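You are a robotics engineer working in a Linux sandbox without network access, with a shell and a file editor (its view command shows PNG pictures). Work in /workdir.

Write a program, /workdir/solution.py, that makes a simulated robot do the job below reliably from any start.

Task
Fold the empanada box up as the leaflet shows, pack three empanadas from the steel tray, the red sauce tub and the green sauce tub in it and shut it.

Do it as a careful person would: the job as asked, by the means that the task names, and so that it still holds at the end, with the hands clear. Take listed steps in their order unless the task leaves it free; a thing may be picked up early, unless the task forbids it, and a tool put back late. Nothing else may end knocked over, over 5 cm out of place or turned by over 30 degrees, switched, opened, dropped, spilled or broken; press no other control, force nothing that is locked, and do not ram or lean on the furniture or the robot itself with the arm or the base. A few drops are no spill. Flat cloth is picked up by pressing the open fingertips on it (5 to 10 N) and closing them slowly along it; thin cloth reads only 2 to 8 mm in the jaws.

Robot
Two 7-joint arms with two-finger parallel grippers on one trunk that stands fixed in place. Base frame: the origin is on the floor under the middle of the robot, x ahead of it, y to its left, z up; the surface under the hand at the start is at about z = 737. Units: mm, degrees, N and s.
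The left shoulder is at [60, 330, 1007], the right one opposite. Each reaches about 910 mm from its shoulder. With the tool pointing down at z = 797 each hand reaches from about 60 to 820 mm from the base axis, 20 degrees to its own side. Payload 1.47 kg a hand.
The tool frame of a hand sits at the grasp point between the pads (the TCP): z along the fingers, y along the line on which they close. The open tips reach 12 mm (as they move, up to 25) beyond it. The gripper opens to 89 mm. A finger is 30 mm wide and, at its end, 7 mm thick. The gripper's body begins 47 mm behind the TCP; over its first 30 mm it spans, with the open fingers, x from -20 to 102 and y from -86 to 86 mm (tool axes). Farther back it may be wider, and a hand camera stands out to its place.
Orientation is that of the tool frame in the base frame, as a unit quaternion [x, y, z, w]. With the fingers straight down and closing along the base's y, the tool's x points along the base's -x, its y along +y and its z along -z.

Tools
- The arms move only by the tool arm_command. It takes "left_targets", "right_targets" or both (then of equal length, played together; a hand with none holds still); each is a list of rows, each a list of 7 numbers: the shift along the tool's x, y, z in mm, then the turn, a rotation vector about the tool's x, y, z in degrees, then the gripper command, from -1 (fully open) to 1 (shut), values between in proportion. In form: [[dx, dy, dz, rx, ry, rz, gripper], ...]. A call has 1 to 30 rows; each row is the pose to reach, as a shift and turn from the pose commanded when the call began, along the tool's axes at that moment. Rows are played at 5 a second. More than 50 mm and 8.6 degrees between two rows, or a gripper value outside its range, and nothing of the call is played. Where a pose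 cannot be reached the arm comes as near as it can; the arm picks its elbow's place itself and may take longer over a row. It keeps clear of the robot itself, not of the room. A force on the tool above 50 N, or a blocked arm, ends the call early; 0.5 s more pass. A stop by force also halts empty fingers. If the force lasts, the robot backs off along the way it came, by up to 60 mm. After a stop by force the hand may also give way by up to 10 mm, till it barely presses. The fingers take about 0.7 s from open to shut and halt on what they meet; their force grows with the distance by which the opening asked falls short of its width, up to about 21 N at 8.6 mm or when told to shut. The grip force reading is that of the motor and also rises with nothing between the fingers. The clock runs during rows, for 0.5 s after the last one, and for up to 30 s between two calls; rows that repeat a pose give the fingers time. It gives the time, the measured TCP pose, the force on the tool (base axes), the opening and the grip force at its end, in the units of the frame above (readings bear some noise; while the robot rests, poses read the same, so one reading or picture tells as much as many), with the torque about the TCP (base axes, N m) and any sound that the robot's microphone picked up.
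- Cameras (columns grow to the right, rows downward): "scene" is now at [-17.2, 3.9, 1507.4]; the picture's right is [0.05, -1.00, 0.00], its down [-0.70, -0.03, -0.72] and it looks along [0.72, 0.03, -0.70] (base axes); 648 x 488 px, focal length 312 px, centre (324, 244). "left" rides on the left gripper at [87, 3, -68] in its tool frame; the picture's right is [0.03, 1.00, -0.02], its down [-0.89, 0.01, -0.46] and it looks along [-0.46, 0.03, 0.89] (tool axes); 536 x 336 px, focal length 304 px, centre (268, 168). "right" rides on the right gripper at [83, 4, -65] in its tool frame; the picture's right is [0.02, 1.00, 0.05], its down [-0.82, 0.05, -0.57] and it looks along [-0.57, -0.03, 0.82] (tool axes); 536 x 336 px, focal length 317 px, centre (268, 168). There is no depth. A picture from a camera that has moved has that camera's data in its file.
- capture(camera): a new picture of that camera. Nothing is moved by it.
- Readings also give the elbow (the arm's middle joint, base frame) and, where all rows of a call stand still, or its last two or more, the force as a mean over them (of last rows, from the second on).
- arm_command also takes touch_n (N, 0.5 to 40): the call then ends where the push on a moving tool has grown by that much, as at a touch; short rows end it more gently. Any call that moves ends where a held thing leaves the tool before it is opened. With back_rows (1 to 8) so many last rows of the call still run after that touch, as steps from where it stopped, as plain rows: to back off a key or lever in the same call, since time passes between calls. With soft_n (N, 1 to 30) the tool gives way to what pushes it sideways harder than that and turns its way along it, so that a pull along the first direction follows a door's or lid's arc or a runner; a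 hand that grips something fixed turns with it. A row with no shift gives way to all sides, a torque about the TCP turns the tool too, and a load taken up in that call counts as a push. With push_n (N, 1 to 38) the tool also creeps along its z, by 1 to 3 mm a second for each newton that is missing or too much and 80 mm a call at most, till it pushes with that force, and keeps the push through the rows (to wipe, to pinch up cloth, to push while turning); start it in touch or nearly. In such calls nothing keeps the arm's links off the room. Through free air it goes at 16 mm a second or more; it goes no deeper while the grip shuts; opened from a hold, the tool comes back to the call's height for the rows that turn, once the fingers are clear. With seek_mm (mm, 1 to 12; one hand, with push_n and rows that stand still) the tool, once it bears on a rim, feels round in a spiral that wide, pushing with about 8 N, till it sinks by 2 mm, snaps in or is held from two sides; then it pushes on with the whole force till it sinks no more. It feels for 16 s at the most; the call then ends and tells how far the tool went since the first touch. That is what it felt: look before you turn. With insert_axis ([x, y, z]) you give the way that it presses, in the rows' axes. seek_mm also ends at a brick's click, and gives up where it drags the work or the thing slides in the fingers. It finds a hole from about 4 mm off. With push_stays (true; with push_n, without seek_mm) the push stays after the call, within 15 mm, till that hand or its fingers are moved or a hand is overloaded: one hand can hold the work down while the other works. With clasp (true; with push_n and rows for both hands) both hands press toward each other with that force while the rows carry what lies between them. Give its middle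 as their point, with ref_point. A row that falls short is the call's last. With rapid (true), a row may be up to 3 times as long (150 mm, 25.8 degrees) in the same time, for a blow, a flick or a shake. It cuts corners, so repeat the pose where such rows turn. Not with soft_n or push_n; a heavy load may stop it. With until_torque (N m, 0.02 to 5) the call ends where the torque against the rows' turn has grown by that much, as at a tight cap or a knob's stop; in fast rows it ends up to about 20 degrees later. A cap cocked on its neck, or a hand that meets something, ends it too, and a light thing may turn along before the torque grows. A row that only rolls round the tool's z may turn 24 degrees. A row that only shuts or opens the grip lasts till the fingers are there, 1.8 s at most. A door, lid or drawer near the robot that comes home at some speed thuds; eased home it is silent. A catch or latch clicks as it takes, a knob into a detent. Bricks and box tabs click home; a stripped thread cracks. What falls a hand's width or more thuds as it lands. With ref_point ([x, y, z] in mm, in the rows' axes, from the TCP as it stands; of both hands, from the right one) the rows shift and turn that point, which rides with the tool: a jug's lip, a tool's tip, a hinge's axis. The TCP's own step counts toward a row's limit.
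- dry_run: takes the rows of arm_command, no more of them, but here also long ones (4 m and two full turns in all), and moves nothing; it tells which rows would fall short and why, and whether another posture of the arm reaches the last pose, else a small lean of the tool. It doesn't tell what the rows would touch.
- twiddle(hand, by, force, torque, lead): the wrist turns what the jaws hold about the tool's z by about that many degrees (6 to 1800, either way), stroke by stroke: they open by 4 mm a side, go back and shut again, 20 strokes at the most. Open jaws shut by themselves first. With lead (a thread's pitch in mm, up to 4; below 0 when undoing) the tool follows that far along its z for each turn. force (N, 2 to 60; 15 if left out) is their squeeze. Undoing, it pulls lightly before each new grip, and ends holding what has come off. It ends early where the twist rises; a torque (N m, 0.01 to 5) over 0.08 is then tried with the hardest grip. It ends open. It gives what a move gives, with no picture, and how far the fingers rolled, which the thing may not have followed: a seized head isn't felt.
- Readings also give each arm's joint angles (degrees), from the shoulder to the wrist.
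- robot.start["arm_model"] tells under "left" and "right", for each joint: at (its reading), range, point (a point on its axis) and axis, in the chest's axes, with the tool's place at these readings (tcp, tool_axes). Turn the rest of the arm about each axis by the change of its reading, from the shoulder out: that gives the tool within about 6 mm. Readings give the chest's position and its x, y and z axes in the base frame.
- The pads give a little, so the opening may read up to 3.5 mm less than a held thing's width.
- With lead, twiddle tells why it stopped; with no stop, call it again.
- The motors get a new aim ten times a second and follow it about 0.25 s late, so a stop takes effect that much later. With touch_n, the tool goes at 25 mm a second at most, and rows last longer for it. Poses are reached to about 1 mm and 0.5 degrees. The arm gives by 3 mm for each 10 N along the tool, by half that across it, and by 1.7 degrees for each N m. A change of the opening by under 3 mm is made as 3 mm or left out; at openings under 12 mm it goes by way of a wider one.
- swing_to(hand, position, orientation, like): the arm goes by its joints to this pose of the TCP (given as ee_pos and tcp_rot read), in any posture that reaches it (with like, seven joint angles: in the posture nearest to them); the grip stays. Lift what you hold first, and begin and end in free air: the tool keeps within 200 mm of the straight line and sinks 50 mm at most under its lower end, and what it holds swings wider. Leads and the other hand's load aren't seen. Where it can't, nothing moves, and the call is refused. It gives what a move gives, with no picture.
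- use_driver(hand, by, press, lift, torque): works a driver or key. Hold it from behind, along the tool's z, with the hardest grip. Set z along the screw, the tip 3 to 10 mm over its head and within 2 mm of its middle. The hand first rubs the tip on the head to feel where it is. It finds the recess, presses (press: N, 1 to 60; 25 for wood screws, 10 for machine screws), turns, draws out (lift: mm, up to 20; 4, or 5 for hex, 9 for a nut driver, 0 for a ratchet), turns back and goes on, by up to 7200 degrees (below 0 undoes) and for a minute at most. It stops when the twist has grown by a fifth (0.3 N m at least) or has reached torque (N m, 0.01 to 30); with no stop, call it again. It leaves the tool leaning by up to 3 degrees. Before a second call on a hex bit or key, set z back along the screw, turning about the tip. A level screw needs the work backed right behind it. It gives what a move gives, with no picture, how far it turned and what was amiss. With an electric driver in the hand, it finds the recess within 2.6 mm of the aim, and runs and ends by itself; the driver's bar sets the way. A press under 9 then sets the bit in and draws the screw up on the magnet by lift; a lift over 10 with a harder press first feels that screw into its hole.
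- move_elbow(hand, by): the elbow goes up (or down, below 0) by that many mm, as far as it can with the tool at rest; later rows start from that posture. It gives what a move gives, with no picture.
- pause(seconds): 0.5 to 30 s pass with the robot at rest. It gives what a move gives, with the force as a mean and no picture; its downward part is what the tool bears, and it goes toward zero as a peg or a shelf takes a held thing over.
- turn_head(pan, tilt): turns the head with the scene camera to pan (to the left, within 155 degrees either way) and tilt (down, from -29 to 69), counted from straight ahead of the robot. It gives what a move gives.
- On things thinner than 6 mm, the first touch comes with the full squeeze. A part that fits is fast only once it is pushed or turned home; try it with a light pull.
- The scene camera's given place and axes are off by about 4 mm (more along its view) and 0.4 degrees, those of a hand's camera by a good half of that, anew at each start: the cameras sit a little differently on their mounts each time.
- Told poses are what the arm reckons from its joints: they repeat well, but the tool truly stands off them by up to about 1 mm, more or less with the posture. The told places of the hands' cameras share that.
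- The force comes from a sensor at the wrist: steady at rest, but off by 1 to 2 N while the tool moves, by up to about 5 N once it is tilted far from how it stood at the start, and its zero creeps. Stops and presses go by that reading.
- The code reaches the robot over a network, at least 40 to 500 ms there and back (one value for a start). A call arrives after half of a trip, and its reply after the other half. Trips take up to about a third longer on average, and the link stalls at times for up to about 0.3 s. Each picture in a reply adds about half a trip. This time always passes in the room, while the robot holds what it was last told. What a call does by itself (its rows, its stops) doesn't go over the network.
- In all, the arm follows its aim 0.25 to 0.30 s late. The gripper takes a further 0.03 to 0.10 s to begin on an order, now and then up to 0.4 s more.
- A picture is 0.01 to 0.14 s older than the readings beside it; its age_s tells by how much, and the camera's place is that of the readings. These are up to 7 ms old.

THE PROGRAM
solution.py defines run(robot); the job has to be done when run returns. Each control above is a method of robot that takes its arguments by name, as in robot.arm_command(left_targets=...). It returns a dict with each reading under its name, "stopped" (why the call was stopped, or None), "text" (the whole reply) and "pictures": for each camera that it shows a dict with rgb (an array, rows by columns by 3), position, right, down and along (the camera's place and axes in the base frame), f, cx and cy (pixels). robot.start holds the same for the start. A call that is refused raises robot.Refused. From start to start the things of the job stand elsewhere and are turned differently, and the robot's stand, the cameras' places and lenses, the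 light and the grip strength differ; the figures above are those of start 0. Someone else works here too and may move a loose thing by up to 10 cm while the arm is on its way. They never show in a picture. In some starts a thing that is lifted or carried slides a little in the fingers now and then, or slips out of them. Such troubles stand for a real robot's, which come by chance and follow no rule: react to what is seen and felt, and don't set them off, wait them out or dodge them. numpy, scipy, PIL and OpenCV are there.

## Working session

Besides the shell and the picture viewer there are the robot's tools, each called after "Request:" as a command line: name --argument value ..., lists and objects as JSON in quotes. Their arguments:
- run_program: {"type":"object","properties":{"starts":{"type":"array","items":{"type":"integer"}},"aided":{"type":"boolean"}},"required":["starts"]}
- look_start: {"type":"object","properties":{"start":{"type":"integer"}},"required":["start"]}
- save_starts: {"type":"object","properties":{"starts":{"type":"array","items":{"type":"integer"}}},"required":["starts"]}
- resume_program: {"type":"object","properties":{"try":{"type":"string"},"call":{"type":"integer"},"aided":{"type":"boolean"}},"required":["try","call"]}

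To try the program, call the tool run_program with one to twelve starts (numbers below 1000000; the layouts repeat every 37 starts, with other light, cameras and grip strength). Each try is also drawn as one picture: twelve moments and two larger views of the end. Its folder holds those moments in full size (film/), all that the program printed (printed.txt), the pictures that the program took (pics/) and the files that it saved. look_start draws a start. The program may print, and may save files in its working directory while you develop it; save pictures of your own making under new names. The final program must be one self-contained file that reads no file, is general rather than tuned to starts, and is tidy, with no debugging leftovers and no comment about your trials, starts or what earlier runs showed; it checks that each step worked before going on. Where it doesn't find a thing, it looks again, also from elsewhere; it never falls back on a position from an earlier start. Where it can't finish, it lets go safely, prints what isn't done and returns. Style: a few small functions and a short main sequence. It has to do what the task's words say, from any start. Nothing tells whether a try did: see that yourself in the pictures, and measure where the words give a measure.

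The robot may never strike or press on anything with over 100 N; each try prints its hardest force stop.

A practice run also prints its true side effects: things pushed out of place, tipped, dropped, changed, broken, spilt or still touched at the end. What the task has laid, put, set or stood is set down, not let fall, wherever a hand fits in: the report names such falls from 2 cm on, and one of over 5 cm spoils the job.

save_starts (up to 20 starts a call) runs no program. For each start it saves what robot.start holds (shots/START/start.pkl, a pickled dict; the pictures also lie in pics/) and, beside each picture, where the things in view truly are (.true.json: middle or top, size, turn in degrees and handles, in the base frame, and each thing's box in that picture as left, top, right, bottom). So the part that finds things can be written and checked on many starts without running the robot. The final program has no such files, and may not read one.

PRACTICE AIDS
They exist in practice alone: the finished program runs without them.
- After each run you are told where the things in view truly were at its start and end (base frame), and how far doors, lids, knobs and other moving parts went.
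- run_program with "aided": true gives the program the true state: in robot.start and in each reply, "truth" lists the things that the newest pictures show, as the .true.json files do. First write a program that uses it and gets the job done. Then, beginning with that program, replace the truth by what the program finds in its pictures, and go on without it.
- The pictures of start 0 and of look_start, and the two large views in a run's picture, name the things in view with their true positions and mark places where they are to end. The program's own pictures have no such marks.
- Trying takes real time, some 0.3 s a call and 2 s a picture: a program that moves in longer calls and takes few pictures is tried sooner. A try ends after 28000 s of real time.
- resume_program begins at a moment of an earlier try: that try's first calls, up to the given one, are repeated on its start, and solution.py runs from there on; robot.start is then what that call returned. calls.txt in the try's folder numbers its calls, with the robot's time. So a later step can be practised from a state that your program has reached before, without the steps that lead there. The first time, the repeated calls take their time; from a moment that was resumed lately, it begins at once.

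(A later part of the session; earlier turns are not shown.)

```bash
cd /workdir && wc -l src/* && cat src/a_core.py src/b_sight.py
```

```text
  315 src/a_core.py
  225 src/b_sight.py
  259 src/c_find.py
  402 src/d_fold.py
  249 src/e_pack.py
   18 src/f_main.py
 1468 total
"""Folds the empanada box, packs it and shuts it.

Box frame: origin on the table under the middle of the base, x toward the far side wall,
y toward the lid, z up. Units: mm, degrees, N.
"""
import re
from contextlib import contextmanager, suppress
from copy import deepcopy

import cv2
import numpy as np
from scipy.spatial.transform import Rotation

X, Y, Z = np.eye(3)
OPEN = 89.0          # widest gap of the jaws
HALF_FINGER = 15.0   # half the width of a finger
CARD = 2.2           # thickness of the card
SHOULDER = {'left': np.array([60., 330., 1007.]), 'right': np.array([60., -330., 1007.])}
SIDES = {-1: 'near', 1: 'far'}
TABLE = 737.0        # rough height of the table, until it has been touched
PLATFORM = 160.0     # how far the robot's own platform reaches ahead
TUB_HEIGHT = 30.0
FOOD = ('empanada', 'empanada', 'empanada', 'red tub', 'green tub')
TRAY_CORNERS = np.array([(-1, -1, 0), (1, -1, 0), (1, 1, 0), (-1, 1, 0)]) * (152., 94., 0.)
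SET = 0.59           # share of a bend that a crease keeps
LINKED = {'front': {'top': 1, 'inner': 1}, 'back': {'lid': 0.9},   # creases that bend along with another
          'near side': {'near front ear': -0.2, 'near back ear': -0.2}}
PLACE = dict(x=15, y=15, yaw=4)
SHAPE = dict(PLACE, W=15, D=15, H=4)
WIDE_SEARCH = (30, 25, 20, 15, 10, 6, 4, 2)


class Failed(Exception):
    """A step could not be done."""


# ---------------------------------------------------------------- geometry

def vec(*values):
    return np.array(values, float)


def unit(v):
    return v / np.linalg.norm(v)


def sind(angle):
    return np.sin(np.radians(angle))


def cosd(angle):
    return np.cos(np.radians(angle))


def wrap(angle):
    return (angle + 180) % 360 - 180


def heading(v):
    return np.degrees(np.arctan2(v[1], v[0]))


def rot(axis, angle):
    return cv2.Rodrigues(unit(axis) * np.radians(angle))[0]


def rotvec(R):
    return Rotation.from_matrix(R).as_rotvec(degrees=True)


def border(corners):
    """Closely spaced points along a polygon's sides."""
    return np.linspace(corners, np.roll(corners, 1, 0), 30).reshape(-1, 3)


def upright(camera, lean=0.0, toward=X):
    """Tool axes: fingers down, the camera on the given side, the wrist leant toward a direction."""
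    camera = unit(camera)
    return rot(np.cross(Z, toward), lean) @ np.column_stack([camera, np.cross(camera, Z), -Z])


def yaw_and_tilt(R):
    """Splits tool axes into the camera's heading and the turn that leans the tool from upright."""
    axis = np.cross(-Z, R[:, 2])
    size = np.linalg.norm(axis)
    tilt = axis / max(size, 1e-9) * np.arctan2(size, -R[2, 2])
    return heading(Rotation.from_rotvec(-tilt).apply(R[:, 0])), tilt


def tip(gap=0.0, x=0.0, y=0.0):
    """A point level with the fingertips, in the tool frame; the tips advance as the jaws shut."""
    return vec(x, y, np.sqrt(55 ** 2 - (gap / 2 - 9) ** 2) - 30.1)


class Frame:
    """An origin and axes in the robot's base frame."""

    def __init__(self, origin, yaw, pitch=0.0):
        self.origin, self.yaw, self.pitch = np.array(origin, float), yaw, pitch

    @property
    def axes(self):
        return rot(Z, self.yaw) @ rot(X, self.pitch)

    def pitched(self, angle, y):
        """This frame tipped about the line across it at y."""
        return Frame(self.world(y * Y - rot(X, angle) @ Y * y), self.yaw, self.pitch + angle)

    def world(self, p):
        return self.origin + np.asarray(p) @ self.axes.T

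    def local(self, p):
        return (np.asarray(p) - self.origin) @ self.axes

    def pose(self, p, R, gap=0.0, point=None):
        """The waypoint that brings a point of the tool (by default, between the tips) to p."""
        point = tip(gap) if point is None else point
        return self.world(p - R @ point), self.axes @ R, gap


def distance(a, b):
    return np.linalg.norm(a.origin[:2] - b.origin[:2])


# ---------------------------------------------------------------- arms

class Hand:
    """One arm, moved through waypoints (position, axes, gap) in the base frame."""

    def __init__(self, side, ask, start):
        self.side, self.ask, self.reply = side, ask, start
        self.p, self.R = self.measured()
        self.gap, self.holds, self.pushed = min(self.opening(), OPEN), None, False
        camera = start['pictures'][side]
        self.lens = self.R.T @ (camera['position'] - self.p)
        self.squint = np.degrees(np.arccos(self.R[:, 2] @ camera['along']))

    def read(self, name):
        return np.array(self.reply[f'{self.side}_{name}'], float)

    def measured(self):
        return self.read('ee_pos'), Rotation.from_quat(self.read('tcp_rot')).as_matrix()

    def opening(self):
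        return float(self.read('finger_gap'))

    def steps(self, waypoints, step, turn):
        p0, R0, gap0 = self.p, self.R, self.gap
        for p, R, gap in waypoints:
            swing = rotvec(R0.T @ R)
            count = int(np.ceil(max(1e-6, np.linalg.norm(p - p0) / step, np.linalg.norm(swing) / turn)))
            for t in np.arange(1, count + 1) / count:
                yield (p0 + t * (p - p0), R0 @ Rotation.from_rotvec(t * swing, degrees=True).as_matrix(),
                       gap0 + t * (gap - gap0))
            p0, R0, gap0 = p, R, gap

    def rows(self, waypoints):
        return {f'{self.side}_targets': [
            [*(self.R.T @ (p - self.p)).tolist(), *rotvec(self.R.T @ R).tolist(),
             float(np.clip(1 - 2 * gap / OPEN, -1, 1))] for p, R, gap in waypoints]}

    def arrive(self, reply, waypoint, pushed):
        """Notes where a call has left the hand; returns why it is not at the waypoint, or None."""
        self.reply = reply
        self.p, self.R, self.gap = waypoint
        p, R = self.measured()
        why = reply['stopped']
        sprung, self.pushed = pushed or self.pushed, pushed
        if not sprung and (np.linalg.norm(p - self.p) > 15 or np.linalg.norm(rotvec(R.T @ self.R)) > 6):
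            why = why or 'it fell short'
        if why or sprung:
            self.p, self.R = p, R
        return why

    def move(self, *waypoints, step=40.0, turn=8.0, **options):
        """Plays the waypoints; with touch_n, tells whether a touch ended the move."""
        todo = list(self.steps(waypoints, step, turn))
        while todo:
            part = todo[:20]
            why = self.arrive(self.ask('arm_command', **self.rows(part), **options), part[-1], 'push_n' in options)
            if not why:
                todo = todo[20:]
            elif 'left the tool' in why and not self.holds:
                row = re.search(r'row (\d+)', why)
                todo = todo[max(1, int(row[1]) - 1) if row else 19:]
            elif 'touch_n' in options and 'as much as was asked' in why:
                return True
            else:
                raise Failed(f'the {self.side} hand could not go on: {why}')
        return False

    def shift(self, by, gap=None, **options):
        return self.move((self.p + by, self.R, self.gap if gap is None else gap), **options)

    def dwell(self):
        """Holds still while a bent crease sets."""
        self.reply = self.ask('pause', seconds=7)

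    def pinch(self, panel, thickest=4.0):
        """Shuts the jaws on a panel and makes sure that it is between them."""
        self.shift(0, 0)
        if not 0.3 < self.opening() < thickest:
            raise Failed(f'the {self.side} hand did not get hold of the {panel}')
        self.holds = panel

    def release(self, by=30.0, back=70.0):
        """Opens the jaws and draws the fingers straight back."""
        self.holds = None
        self.shift(0, min(self.opening() + by, OPEN))
        self.shift(-back * self.R[:, 2], step=14)

    def stretch(self, p):
        return np.linalg.norm((p - SHOULDER[self.side])[:2])

    def wrist_roll(self, p, R):
        """How far the wrist is from the middle of its range at this pose."""
        return wrap(yaw_and_tilt(R)[0] - heading(p - 247 * R[:, 2] - SHOULDER[self.side]))

    def route(self, waypoint, height):
        """The way up to the height and over the waypoint, rolling in the direction that the wrist allows."""
        p, R, gap = waypoint
        ends = []
        for q, axes in ((self.p, self.R), (p, R)):
            (yaw, tilt), roll = yaw_and_tilt(axes), self.wrist_roll(q, axes)
            ends.append(np.r_[q[:2], max(q[2], height), wrap(yaw - roll) + roll, tilt])
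        route = [(e[:3], Rotation.from_rotvec(e[4:]).as_matrix() @ upright(rot(Z, e[3]) @ X), gap)
                 for e in np.linspace(*ends, 2 + int(abs(ends[1][3] - ends[0][3]) // 64))]
        return [(*route[0][:2], self.gap), *route[1:]]

    def travel(self, waypoint, height, **options):
        self.move(*self.route(waypoint, height))
        self.p, self.R = self.measured()
        return self.move(waypoint, step=30, **options)

    def hover(self, point, distance, turn=0.0):
        """Brings the camera straight above a point, with the jaws open and out of its way."""
        side = rot(Z, heading(point - SHOULDER[self.side]) + turn) @ X
        R = upright(side, self.squint - 6, -side)
        p = point + distance * Z - R @ self.lens
        self.travel((p, R, OPEN), min(p[2], TABLE + 190))

    def park(self):
        """Goes aside, and there takes a posture in which all joints are far from their stops."""
        aside = 35 * np.sign(SHOULDER[self.side][1])
        p, R = SHOULDER[self.side] + rot(Z, aside) @ vec(400, 0, 110), upright(rot(Z, aside) @ X)
        with suppress(Failed):
            self.move(*self.route((p, R, OPEN), TABLE + (320 if self.side == 'left' else 190)))
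        with suppress(Failed):
            self.reply = self.ask('swing_to', hand=self.side, like=[-100 - aside, 38, 130, 110, -27, 92, 30],
                                  position=p.tolist(), orientation=Rotation.from_matrix(R).as_quat().tolist())
        self.p, self.R = self.measured()

    def touch_down(self, depth, force=3.0):
        """Sinks until it touches something."""
        if not self.shift(-depth * Z, step=2.5, touch_n=force):
            raise Failed(f'the {self.side} hand felt nothing under it')

    def press(self, force, slide=0):
        """Pushes straight down with this force, which stays on while the other hand works."""
        way = [(self.p + slide * t, self.R, self.gap) for t in np.arange(1, 9) / 8]
        self.move(*way, push_n=force, push_stays=True, insert_axis=(-self.R[2]).tolist())


class Rig:
    """The two hands and the three cameras, with what has been learned about the cameras."""

    def __init__(self, robot):
        self.robot, self.clicks = robot, 0
        self.hands = self.left, self.right = [Hand(side, self.ask, robot.start) for side in SHOULDER]
        self.error = {name: np.zeros(6) for name in ('scene', 'left', 'right')}
        self.white = {}

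    def ask(self, control, **arguments):
        """Calls one of the robot's controls and counts the clicks that were heard."""
        try:
            reply = getattr(self.robot, control)(**arguments)
        except self.robot.Refused as refusal:
            raise Failed(f'{control} was refused: {refusal}') from None
        self.clicks += (reply.get('heard') or '').count('click')
        return reply

    def view(self, name):
        picture = self.ask('capture', camera=name)['pictures'][name]
        return View(picture, name, self.error[name], {hand.side: hand.reply for hand in self.hands})

    def slide(self, left_way, right_way, force):
        """Plays two lists of closely spaced waypoints side by side, both hands pressing down."""
        for k in range(0, len(left_way), 20):
            ways = left_way[k:k + 20], right_way[k:k + 20]
            reply = self.ask('arm_command', **self.left.rows(ways[0]), **self.right.rows(ways[1]),
                             push_n=force, insert_axis=(-self.left.R[2]).tolist())
            if any([hand.arrive(reply, way[-1], True) for hand, way in zip(self.hands, ways)]):
                return

    @contextmanager
    def attempt(self):
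        """Frees the hands if the step within goes wrong, so that it can be tried again."""
        try:
            yield
        except Failed as trouble:
            print(f'Trying again: {trouble}.')
            self.let_go()

    def let_go(self):
        """Frees and parks both hands; food that is still held is set down first."""
        for hand in (self.right, self.left):
            with suppress(Failed):
                if hand.holds in FOOD and hand.opening() > hand.gap + 0.8:
                    hand.touch_down(hand.p[2] - TABLE, 2)
            with suppress(Failed):
                hand.release(10, 70 * (hand.p[2] < TABLE + 260))
        for hand in self.hands:
            hand.park()


# ---------------------------------------------------------------- pictures

class View:
    """A picture, its camera, and balls that cover the arms as they stood when it was taken."""

    def __init__(self, picture, name, error, readings):
        self.name, self.error, self.rgb = name, error, picture['rgb'].astype(np.float32)
        self.lab = cv2.GaussianBlur(cv2.cvtColor(self.rgb / 255, cv2.COLOR_RGB2Lab), (0, 0), 0.7)
        self.darkest = cv2.erode(cv2.blur(self.rgb, (3, 3)).min(2), np.ones((5, 5)))
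        self.told = np.array(picture['position']), np.column_stack([picture[k] for k in ('right', 'down', 'along')])
        self.f, self.centre = picture['f'], vec(picture['cx'], picture['cy'])
        self.arms = np.vstack([arm_balls(readings[side], side, side != name) for side in SHOULDER])

    def camera(self):
        """Place and axes, corrected for the way the camera sits on its mount."""
        place, axes = self.told
        return place + axes @ self.error[:3], axes @ Rotation.from_rotvec(self.error[3:], degrees=True).as_matrix()

    def project(self, points):
        place, axes = self.camera()
        seen = (points - place) @ axes
        return self.centre + self.f * seen[..., :2] / np.maximum(seen[..., 2:], 1)

    def locate(self, pixels, z):
        """The points at height z that these pixels show."""
        place, axes = self.camera()
        rays = np.insert((pixels - self.centre) / self.f, 2, 1, axis=-1) @ axes.T
        return place + rays * (z - place[2]) / rays[..., 2:]

    def shows(self, points):
        """Which points are in the picture and not behind an arm."""
        place = self.camera()[0]
        rays, balls = points - place, self.arms[:, :3] - place
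        share = np.clip(rays @ balls.T / (rays ** 2).sum(1)[:, None], 0, 1)
        clear = np.linalg.norm(share[..., None] * rays[:, None] - balls, axis=2) > self.arms[:, 3]
        return clear.all(1) & (abs(self.project(points) - self.centre) < self.centre - 4).all(1)


def arm_balls(reply, side, whole):
    """Rows of centre and radius that cover the fingers of an arm, or all of it."""
    p, R = np.array(reply[side + '_ee_pos']), Rotation.from_quat(reply[side + '_tcp_rot']).as_matrix()
    gap, elbow = reply[side + '_finger_gap'], reply[side + '_elbow']
    links = [(np.r_[p + R @ (tip(gap, x, y * (gap / 2 + 4)) - 5 * Z), 11],
              np.r_[p + R @ (tip(gap, x, y * (gap / 2 + 12)) - 55 * Z), 22]) for x in (-9, 9) for y in (-1, 1)]
    if whole:
        body, wrist = p - 90 * R[:, 2], p - 300 * R[:, 2]
        links += [(np.r_[body - 50 * R[:, 1], 48], np.r_[body + 50 * R[:, 1], 48]),
                  (np.r_[body, 30], np.r_[p + R @ vec(90, 0, -70), 35]), (np.r_[body, 55], np.r_[wrist, 70]),
                  (np.r_[wrist, 95], np.r_[elbow, 95]), (np.r_[elbow, 90], np.r_[SHOULDER[side], 90])]
    return np.vstack([np.linspace(*link, 7) for link in links])


def pick(image, pixels):
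    """The picture's values at a grid of places."""
    return cv2.remap(image, (pixels - 0.5).astype(np.float32), None, cv2.INTER_LINEAR, borderMode=cv2.BORDER_REPLICATE)


# ---------------------------------------------------------------- the box as the cameras see it

class Box(Frame):
    """The box's frame, its width W, depth D and height H, and the angles of its creases."""

    def __init__(self, origin, yaw, scale=1.0):
        super().__init__(origin, yaw)
        self.W, self.D, self.H = scale * vec(212, 190, 54)
        self.angle = {name: 0.0 for name, *_ in self.cut()}

    def cut(self):
        """Each panel: its name, its parent, its crease on the parent (middle, turn), corners and free edges."""
        w, d, e, H = self.W / 2, self.D / 2, self.D / 2 - CARD, self.H
        lid, low = self.D - 7, H - 6

        def plain(half, length, taper=0):
            return [(-half, 0), (half, 0), (half - taper, length), (taper - half, length)]

        def ear(way, length):
            return [(way * x, y) for x, y in ((1, 0), (H - 1, 0), (H - 1, length - 20), (H - 12, length), (1, length))]

        panels = [('front', 'base', (0, -d), 180, plain(w, H + 1.5), ()),
                  ('top', 'front', (0, H + 1.5), 0, plain(w - 2, 5), ()),
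                  ('inner', 'top', (0, 5), 0, plain(w - 2, H - 1.4, 4), (1, 2, 3)),
                  ('back', 'base', (0, d), 0, plain(w, H), ()),
                  ('lid', 'back', (0, H), 0, plain(w - 4, lid), ()),
                  ('flap', 'lid', (0, lid), 0, plain(w - 8.5, low, 10), (1, 2, 3))]
        wing = ((4, 0), (lid - 3, 0), (lid - 22, low), (0.32 * lid, low), (0.17 * lid, 0.75 * low),
                (0.06 * lid, 0.38 * low))
        for s, name in SIDES.items():
            panels += [(f'{name} side', 'base', (s * w, 0), -90 * s, plain(e, H), (2,)),
                       (f'{name} front ear', f'{name} side', (s * e, 0), -90 * s, ear(-s, 0.57 * w), (1, 2, 3)),
                       (f'{name} back ear', f'{name} side', (-s * e, 0), 90 * s, ear(s, min(H + 6, 60)), (1, 2, 3)),
                       (f'{name} wing', 'lid', (s * (w - 4), 0), -90 * s, [(-s * x, y) for x, y in wing], (1, 2, 3, 4))]
        return panels

    def panels(self):
        """Each panel's axes, origin, corners and free edges, in the base frame."""
        base = vec((-1, -1, 0), (1, -1, 0), (1, 1, 0), (-1, 1, 0)) * vec(self.W, self.D, 0) / 2
        placed = {'base': (self.axes, self.world(CARD / 2 * Z), self.world(base + CARD / 2 * Z), ())}
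        for name, parent, at, turn, corners, free in self.cut():
            axes, origin = placed[parent][:2]
            axes, origin = axes @ rot(Z, turn) @ rot(X, self.angle[name]), origin + axes[:, :2] @ at
            placed[name] = axes, origin, origin + np.array(corners) @ axes[:, :2].T, free
        return placed

    def bent(self, name, angle):
        """The angles of all creases once this one is bent."""
        return {**self.angle, name: angle, **{other: share * angle for other, share in LINKED.get(name, {}).items()}}

    def nudge(self, name, by):
        if name in self.angle:
            self.angle[name] += by
        elif name in ('x', 'y', 'z'):
            self.origin['xyz'.index(name)] += by
        else:
            setattr(self, name, getattr(self, name) + by)


class Edges:
    """Marks along those creases and cut edges of the box that a picture shows."""

    def __init__(self, box, view):
        self.view, panels, eye = view, box.panels(), view.camera()[0]
        marks, first = [], 0
        for name, (axes, origin, corners, free) in panels.items():
            lift = axes[:, 2] * np.sign((eye - origin) @ axes[:, 2]) * CARD / 2
            flat = abs(box.angle.get(name, 0)) < 35
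            hidden = name == 'base' or flat and name in ('top', 'inner')
            for k in free if hidden else (0, *free):
                j = (k + 1) % len(corners)
                count = max(1, int(np.linalg.norm(corners[j] - corners[k]) / 10))
                marks += [(first, first + k, first + j, (n + 0.5) / count, lift, k == 0 and flat) for n in range(count)]
            first += len(corners)
        self.crease, self.start, self.end, self.share, self.lift, self.groove = map(np.array, zip(*marks))
        points = self.points(panels)
        at = view.project(points)[None]
        burnt_out = np.where(self.groove, pick(view.lab, at)[0, :, 0] > 97, pick(view.darkest, at)[0] > 243)
        self.seen = view.shows(points) & self.distinct(panels) & ~burnt_out
        for axes, origin, corners, _ in panels.values():
            rays = points - eye
            share = (origin - eye) @ axes[:, 2] / (rays @ axes[:, 2] + 1e-9)
            turns = np.cross(np.roll(corners, -1, 0) - corners, (eye + share[:, None] * rays)[:, None] - corners)
            inside = abs(np.sign(turns @ axes[:, 2]).sum(1)) == len(corners)
            self.seen &= ~(inside & (share > 0) & ((1 - share) * np.linalg.norm(rays, axis=1) > 3))

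    def points(self, panels, ahead=0.0):
        start, end = np.vstack([panel[2] for panel in panels.values()])[[self.start, self.end]]
        return start + (self.share + ahead)[:, None] * (end - start) + self.lift

    def distinct(self, panels):
        """Leaves out the cut edges of a panel seen edge-on, which cannot be told from its crease."""
        corners = np.vstack([panel[2] for panel in panels.values()])
        start, end = self.view.project(corners[[self.crease, self.crease + 1]])
        at, line = self.view.project(self.points(panels)) - start, end - start
        share = np.clip((at * line).sum(1) / ((line ** 2).sum(1) + 1e-9), 0, 1)
        return (self.start == self.crease) | (np.linalg.norm(at - share[:, None] * line, axis=1) > 6)

    def search(self, panels, reach):
        """Looks for an edge up to reach mm from each mark: its pixel, the pixels per mm across it, and its worth."""
        view, points = self.view, self.points(panels)
        at = view.project(points)
        along = view.project(self.points(panels, 0.01)) - at
        along /= np.linalg.norm(along, axis=1, keepdims=True) + 1e-9
        scale = view.f / np.linalg.norm(points - view.camera()[0], axis=1, keepdims=True)
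        across, spread = along[:, ::-1] * (1, -1), np.linspace(-1, 1, 41)
        grid = at[:, None] + ((reach * scale + 1) * spread)[..., None] * across[:, None]

        def profile(aside):
            return np.mean([pick(view.lab, grid + (aside * across + k * scale * along)[:, None])
                            for k in (-4, -2, 0, 2, 4)], 0)

        step = np.linalg.norm((profile(1) - profile(-1)) * (1, 2, 2), axis=2)
        groove = (profile(1 + 3 * scale) + profile(-1 - 3 * scale) - 2 * profile(0))[..., 0]
        strength = np.where(self.groove[:, None], 3 * groove - 5, step)
        peak = (strength >= np.roll(strength, 1, 1)) & (strength >= np.roll(strength, -1, 1)) & (abs(spread) < 1)
        clear = np.maximum(strength - 2, 0) * peak
        best = np.argmax(clear / (clear + 6) * np.exp(-spread ** 2), 1)
        rows = np.arange(len(at))
        return grid[rows, best], across / (0.5 + scale), np.minimum(clear[rows, best] / 4, 1) * self.seen


def fit(box, views, leeway, reaches=(12, 8, 5, 3, 2, 2), mounts=()):
    """Moves the model onto the edges in the pictures; returns the share of marks that found one.

    leeway names the box's values that may change, with their doubt; mounts lists camera errors to solve for too.
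    """
    doubt = np.r_[list(leeway.values()), [3, 3, 3, 0.3, 0.3, 0.3] * len(mounts)]
    total = np.zeros(len(doubt))

    def change(by):
        for name, amount in zip(leeway, by * doubt):
            box.nudge(name, amount)
        for error, amount in zip(mounts, (by * doubt)[len(leeway):].reshape(-1, 6)):
            error += amount

    for reach in reaches:
        edges = [Edges(box, view) for view in views]
        found, across, worth = map(np.concatenate, zip(*[e.search(box.panels(), reach) for e in edges]))

        def misfit(by):
            change(by)
            panels = box.panels()
            at = np.vstack([e.view.project(e.points(panels)) for e in edges])
            change(-by)
            return ((at - found) * across).sum(1)

        step = np.zeros(len(doubt))
        miss = misfit(step)
        slopes = np.column_stack([(misfit(by) - miss) / 0.01 for by in 0.01 * np.eye(len(doubt))])
        for tolerance in np.linspace(1, 0.25, 6) * reach:
            weighted = slopes.T * 0.3 * worth / (1 + ((miss + slopes @ step) / tolerance) ** 2)
            step = -np.linalg.solve(weighted @ slopes + np.eye(len(doubt)), weighted @ miss + total)
        change(step)
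        total += step
    return (worth * (abs(miss) < 1.5)).sum() / max(150, sum(e.seen.sum() for e in edges))


def swing(box, views, name):
    """Sets a crease to the angle at which the pictures show most of the box's edges."""
    def score(angles):
        box.angle = angles
        return sum((e.search(box.panels(), 3)[2] - 0.6 * e.seen).sum() for e in [Edges(box, view) for view in views])

    sweep = {'back': (0, 60, 1), 'lid': (0, 100, 2)}.get(name, (-40, 121, 4))
    box.angle = max([box.angle] + [box.bent(name, float(angle)) for angle in range(*sweep)], key=score)
```

```bash
cd /workdir && cat src/c_find.py
```

```text
# ---------------------------------------------------------------- finding things by their colour

class Map:
    """A picture redrawn from straight above: columns along the base's x, rows along its y."""

    def __init__(self, view, middle, reach, step, white=1.0):
        self.corner, self.step = middle - vec(reach, reach, 0), step
        cells = np.stack(np.meshgrid(*[np.arange(2 * reach // step)] * 2), -1)
        self.points = self.world(cells)
        pixels = view.project(self.points)
        self.valid = (abs(pixels - view.centre) < view.centre - 1).all(-1)
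        colours = pick(cv2.GaussianBlur(view.rgb, (0, 0), 0.7), pixels)
        red, green, blue = cv2.split((colours + 8) / white)
        self.light, self.burnt_out = green * self.valid, colours[..., 0] > 245
        self.yellow, self.red = np.log((red + green) / 2 / blue) * self.valid, np.log(red / green) * self.valid

    def world(self, cells):
        return self.corner + np.insert(np.asarray(cells, float), 2, 0, axis=-1) * self.step

    def cover(self, polygons):
        mask = np.zeros(self.light.shape, np.uint8)
        for corners in polygons:
            cv2.fillPoly(mask, [np.round((corners - self.corner)[:, :2] / self.step).astype(np.int32)], 1)
        return mask > 0

    def matches(self, evidence, polygons, near, shift=650, turn=90):
        """Frames near a given one, best first, in which the polygons and not their surroundings cover the evidence."""
        size = int(np.linalg.norm(np.vstack(polygons), axis=1).max() / self.step) + 6
        yaws, scores = near.yaw + np.arange(-turn, turn, 3.0), []
        for yaw in yaws:
            inside = np.zeros((2 * size + 1,) * 2, np.float32)
            for corners in polygons:
                cv2.fillPoly(inside, [np.round(corners @ rot(Z, yaw)[:2].T / self.step + size).astype(np.int32)], 1)
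            around = grow(inside, 20 // self.step) - inside
            scores.append(cv2.filter2D(evidence, -1, inside / inside.sum() - around / around.sum()))
        scores = np.array(scores) * (np.linalg.norm(self.points - near.origin, axis=2) < shift)
        while scores.max() > 0.35:
            k, row, column = np.unravel_index(scores.argmax(), scores.shape)
            yield Frame(self.points[row, column], yaws[k])
            scores *= np.linalg.norm(self.points - self.points[row, column], axis=2) > 150


def grow(mask, radius):
    return cv2.dilate(mask, cv2.getStructuringElement(cv2.MORPH_ELLIPSE, (2 * radius + 1,) * 2))


def outline(box):
    return [panel[2] for panel in box.panels().values()]


def find_card(view, box, *leeway):
    """Rough places where something shaped as the box is now shows grey on the yellow wood."""
    plan = Map(view, vec(500, 250, box.origin[2]), 650, 5)
    usual = np.median(plan.light[100:-100, 100:-100])
    bright = plan.light > 0.7 * usual
    grey, wood = np.percentile(plan.yellow[70:-70, 70:-70][bright[70:-70, 70:-70]], (15, 80))
    evidence = np.clip(2 * (wood - plan.yellow) / (wood - grey + 0.005) - 0.5, 0, 1) * bright
    shape = [box.local(view.locate(view.project(panel), box.origin[2])) for panel in outline(box)]
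    return plan.matches(evidence, shape, box, *leeway)


def find_blank(view):
    """The flat blank, or None."""
    for frame in find_card(view, Box((550, 250, TABLE), 0), 350):
        boxes = [Box(frame.world(y * Y), frame.yaw, scale) for scale in (0.93, 1, 1.07) for y in (-15, 15)]
        scores = [fit(box, [view], SHAPE, WIDE_SEARCH) for box in boxes]
        if max(scores) > 0.6:
            return boxes[np.argmax(scores)]
    return None


def card_colour(view, box):
    """What white looks like to a camera; taken in the shade, where the picture is not burnt out."""
    plan = Map(view, box.origin, 100, 4)
    points = plan.points.reshape(-1, 3)
    colours = pick(view.rgb, view.project(points[view.shows(points)])[None])[0]
    return np.median(colours[colours.sum(1) <= np.percentile(colours.sum(1), 15)], 0) + 8


def find_table_edge(view, box):
    """A frame on the near edge of the table top, with x pointing onto the table."""
    x, y = np.meshgrid(np.arange(150, 520), np.arange(-250, 500, 6))
    tries = []
    for yaw in np.arange(-25, 25, 0.2):
        points = np.stack([x - y * sind(yaw), y * cosd(yaw), np.full(x.shape, box.origin[2])], -1)
        light = pick(view.lab[..., 0], view.project(points))
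        rise = np.sqrt(np.maximum(light[:, 6:] - light[:, :-6] - 2, 0))
        score = (rise * light[:, 6:] ** 2).mean(0) * (x[0, 3:-3] > PLATFORM + 15)
        tries.append((score.max(), x[0, 3 + score.argmax()], yaw))
    _, x, yaw = max(tries)
    return Frame((x, 0, box.origin[2]), yaw)


def find_tray(view, box, table, white):
    """The tray's frame, with x along it: a patch on the table that is neither wood nor box and holds food."""
    plan = Map(view, table.world(vec(230, -100, 8)), 480, 3, white)
    depth = table.local(plan.points)[..., 0]
    clear = (depth > 0) & (depth < 520) & ~plan.cover(outline(box))
    wood, light = [np.percentile(values[clear & plan.valid], 70) for values in (plan.yellow, plan.light)]
    unlike = np.maximum(3 * abs(plan.yellow - wood) / max(wood, 0.12), 6 * (1 - plan.light / light))
    other = np.clip(unlike - 1, 0, 1) * clear
    for tray in plan.matches(other, [TRAY_CORNERS * 0.92], table):
        if np.mean(plan.yellow[plan.cover([tray.world(TRAY_CORNERS * 0.92)])] > wood + 0.22) > 0.01:
            return tray
    return None


class Item(Frame):
    """An empanada, with y toward its crimped rim, or a tub; the origin is under its middle."""

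    def __init__(self, kind, origin, yaw, length, width):
        super().__init__(origin, yaw)
        self.kind, self.length, self.width = kind, length, width

    def rim(self, scale=1.0):
        turn = np.arange(0, 360, 10)
        x, y = cosd(turn), sind(turn)
        if self.kind == 'empanada':
            y = np.where(y > 0, 1.8, 0.2) * y - 0.8
        return self.world(np.column_stack([x * self.length, y * self.width, 0 * x]) * scale / 2)


def is_among(item, others):
    return any(distance(item, other) < 25 for other in others)


def blobs(plan, mask, core):
    """Outlines of the mask's patches, rid of specks and parted where they touch; core is their least half width."""
    _, holes, stats, _ = cv2.connectedComponentsWithStats((~mask).astype(np.uint8))
    mask = mask | (stats[holes, cv2.CC_STAT_AREA] < 150)
    seeds = cv2.distanceTransform(mask.astype(np.uint8), cv2.DIST_L2, 5) * plan.step > core
    labels = cv2.distanceTransformWithLabels((~seeds).astype(np.uint8), cv2.DIST_L2, 5)[1]
    for label in np.unique(labels[seeds]):
        patch = (mask & (labels == label)).astype(np.uint8)
        cells = max(cv2.findContours(patch, cv2.RETR_EXTERNAL, cv2.CHAIN_APPROX_NONE)[0], key=len)[:, 0]
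        if cv2.contourArea(cells) > core ** 2:
            yield cells


def half_moons(plan, mask):
    for cells in blobs(plan, mask, 15):
        m = cv2.moments(cells)
        frame = Frame(plan.world((m['m10'] / m['m00'], m['m01'] / m['m00'])) - 8 * Z,
                      heading((m['mu20'] - m['mu02'], 2 * m['mu11'])) / 2)
        rim = frame.local(plan.world(cells) - 8 * Z)
        (length, width, _), middle = np.ptp(rim, axis=0), (rim.min(0) + rim.max(0)) / 2
        flipped = rim[abs(rim[:, 0] - middle[0]) > 0.43 * length, 1].mean() > 0
        if 75 < length < 130 and 40 < width < 75 and m['m00'] > 0.65 * length * width:
            origin = frame.world(middle + (1.3 if flipped else -1.3) * Y)
            yield Item('empanada', origin, frame.yaw + 180 * flipped, length, width - 1.3)


def find_empanadas(view, floor, white):
    """Half moons that are more golden than the wood and their surroundings; how golden depends on the light."""
    plan, found = Map(view, floor + 8 * Z, 330, 1, white), []
    golden = (plan.yellow + plan.red) * ((plan.red > 0) | plan.burnt_out) * (plan.red < 0.7)
    wood = np.percentile(golden[plan.valid], 75)
    for level in (0.42, 0.55, 0.32, 0.7, 0.22):
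        for item in half_moons(plan, golden > level):
            inside, around = plan.cover([item.rim()]), plan.cover([item.rim(1.4)]) & ~plan.cover([item.rim(1.15)])
            if not is_among(item, found) and 2 * np.median(golden[inside]) > wood + np.median(golden[around]) + 0.6:
                found.append(item)
    return found


def find_tubs(view, floor, white):
    """Tubs show from above as a disc of colour in a white ring."""
    plan = Map(view, floor + TUB_HEIGHT * Z, 330, 1, white)
    for kind, mask in (('red tub', plan.red > 0.5), ('green tub', (plan.red < -0.12) & (plan.yellow > 0.2))):
        for cells in blobs(plan, mask, 10):
            cell, radius = cv2.minEnclosingCircle(cells)
            ring = (cell + 1.22 * (cells - cell))[None]
            pale = (abs(pick(plan.red, ring)) < 0.2) & (pick(plan.light, ring) > 0.4)
            if radius < 22 and cv2.contourArea(cells) > 2.3 * radius ** 2 and pale.mean() > 0.7:
                size = (2 * radius + 1) / 0.68
                yield Item(kind, plan.world(cell) - TUB_HEIGHT * Z, 0, size, size)


# ---------------------------------------------------------------- looking

def look_for_blank(rig):
    """The blank and the head camera's picture of it."""
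    for hand in rig.hands:
        hand.park()
    for pan, tilt in ((14, 52), (30, 48), (-5, 56)):
        rig.ask('turn_head', pan=pan, tilt=tilt)
        view = rig.view('scene')
        box = find_blank(view)
        if box:
            return box, view
    raise Failed('the blank was not found')


def measure_blank(rig):
    """Measures the blank from several sides, which also shows how the cameras sit on their mounts."""
    for _ in range(3):
        box, scene = look_for_blank(rig)
        views = [scene]
        for hand, spots in ((rig.right, ((-60, 340, 0), (-100, 230, -50), (-100, 230, 50))),
                            (rig.left, ((130, 360, 0), (60, 300, -70), (0, 260, 70)))):
            for y, distance, turn in spots:
                with suppress(Failed):
                    hand.hover(box.world(y * Y), distance, turn)
                views.append(rig.view(hand.side))
            rig.right.park()
        corner = tip(0, -HALF_FINGER)
        rig.left.travel(box.pose(vec(0, box.D, 30), upright(-Y, 20, Y), 0, corner), TABLE + 120)
        rig.left.touch_down(55)
        box.origin = scene.locate(scene.project(box.origin), (rig.left.p + rig.left.R @ corner)[2] - CARD)
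        fit(box, [scene], SHAPE)
        fit(box, views[1:], PLACE, WIDE_SEARCH)
        if fit(box, views, SHAPE, WIDE_SEARCH, list(rig.error.values())) > 0.8:
            rig.white = {view.name: card_colour(view, box) for view in (scene, views[1], views[4])}
            return box, scene
        for error in rig.error.values():
            error[:] = 0
    raise Failed('the pictures of the blank did not agree')


def look_for_tray(rig, view, box, table):
    for pan in (-15, -30, 0, None):
        tray = find_tray(view, box, table, rig.white['scene'])
        if tray:
            return tray
        if pan is not None:
            pan_before, tilt = rig.left.reply['head pan, tilt']
            rig.ask('turn_head', pan=pan, tilt=tilt)
            view = rig.view('scene')
            rig.ask('turn_head', pan=pan_before, tilt=tilt)
    raise Failed('the tray was not found')


def refit(box, views, creases):
    """Fits the box's place and angles to the pictures; the named creases may stand at any angle."""
    def leeway():
        return dict(PLACE, **{name: 6 if name in creases else 3 for name, angle in box.angle.items()
                              if angle and name not in LINKED['front']})

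    fit(box, views, PLACE, (25, 18, 12, 8, 5))
    for name in creases:
        swing(box, views, name)
        fit(box, views, leeway(), (8, 5, 3))
    return fit(box, views, leeway())


def survey(rig, hand, box, y=0.0, distance=310, creases=()):
    """Looks at the box from above its point at y; if it has moved, clears the view and searches for it."""
    expected = deepcopy(box)
    for turn in (0, 0, 40):
        with suppress(Failed):
            hand.hover(box.world(vec(20, y, 0)), distance, turn)
        if refit(box, [rig.view(hand.side), rig.view('scene')], creases) > 0.62:
            return
        rig.let_go()
        frame = next(find_card(rig.view('scene'), expected, 150, 45), expected)
        box.origin, box.yaw, box.angle = frame.origin.copy(), frame.yaw, dict(expected.angle)
    raise Failed('the box was not found again')
```

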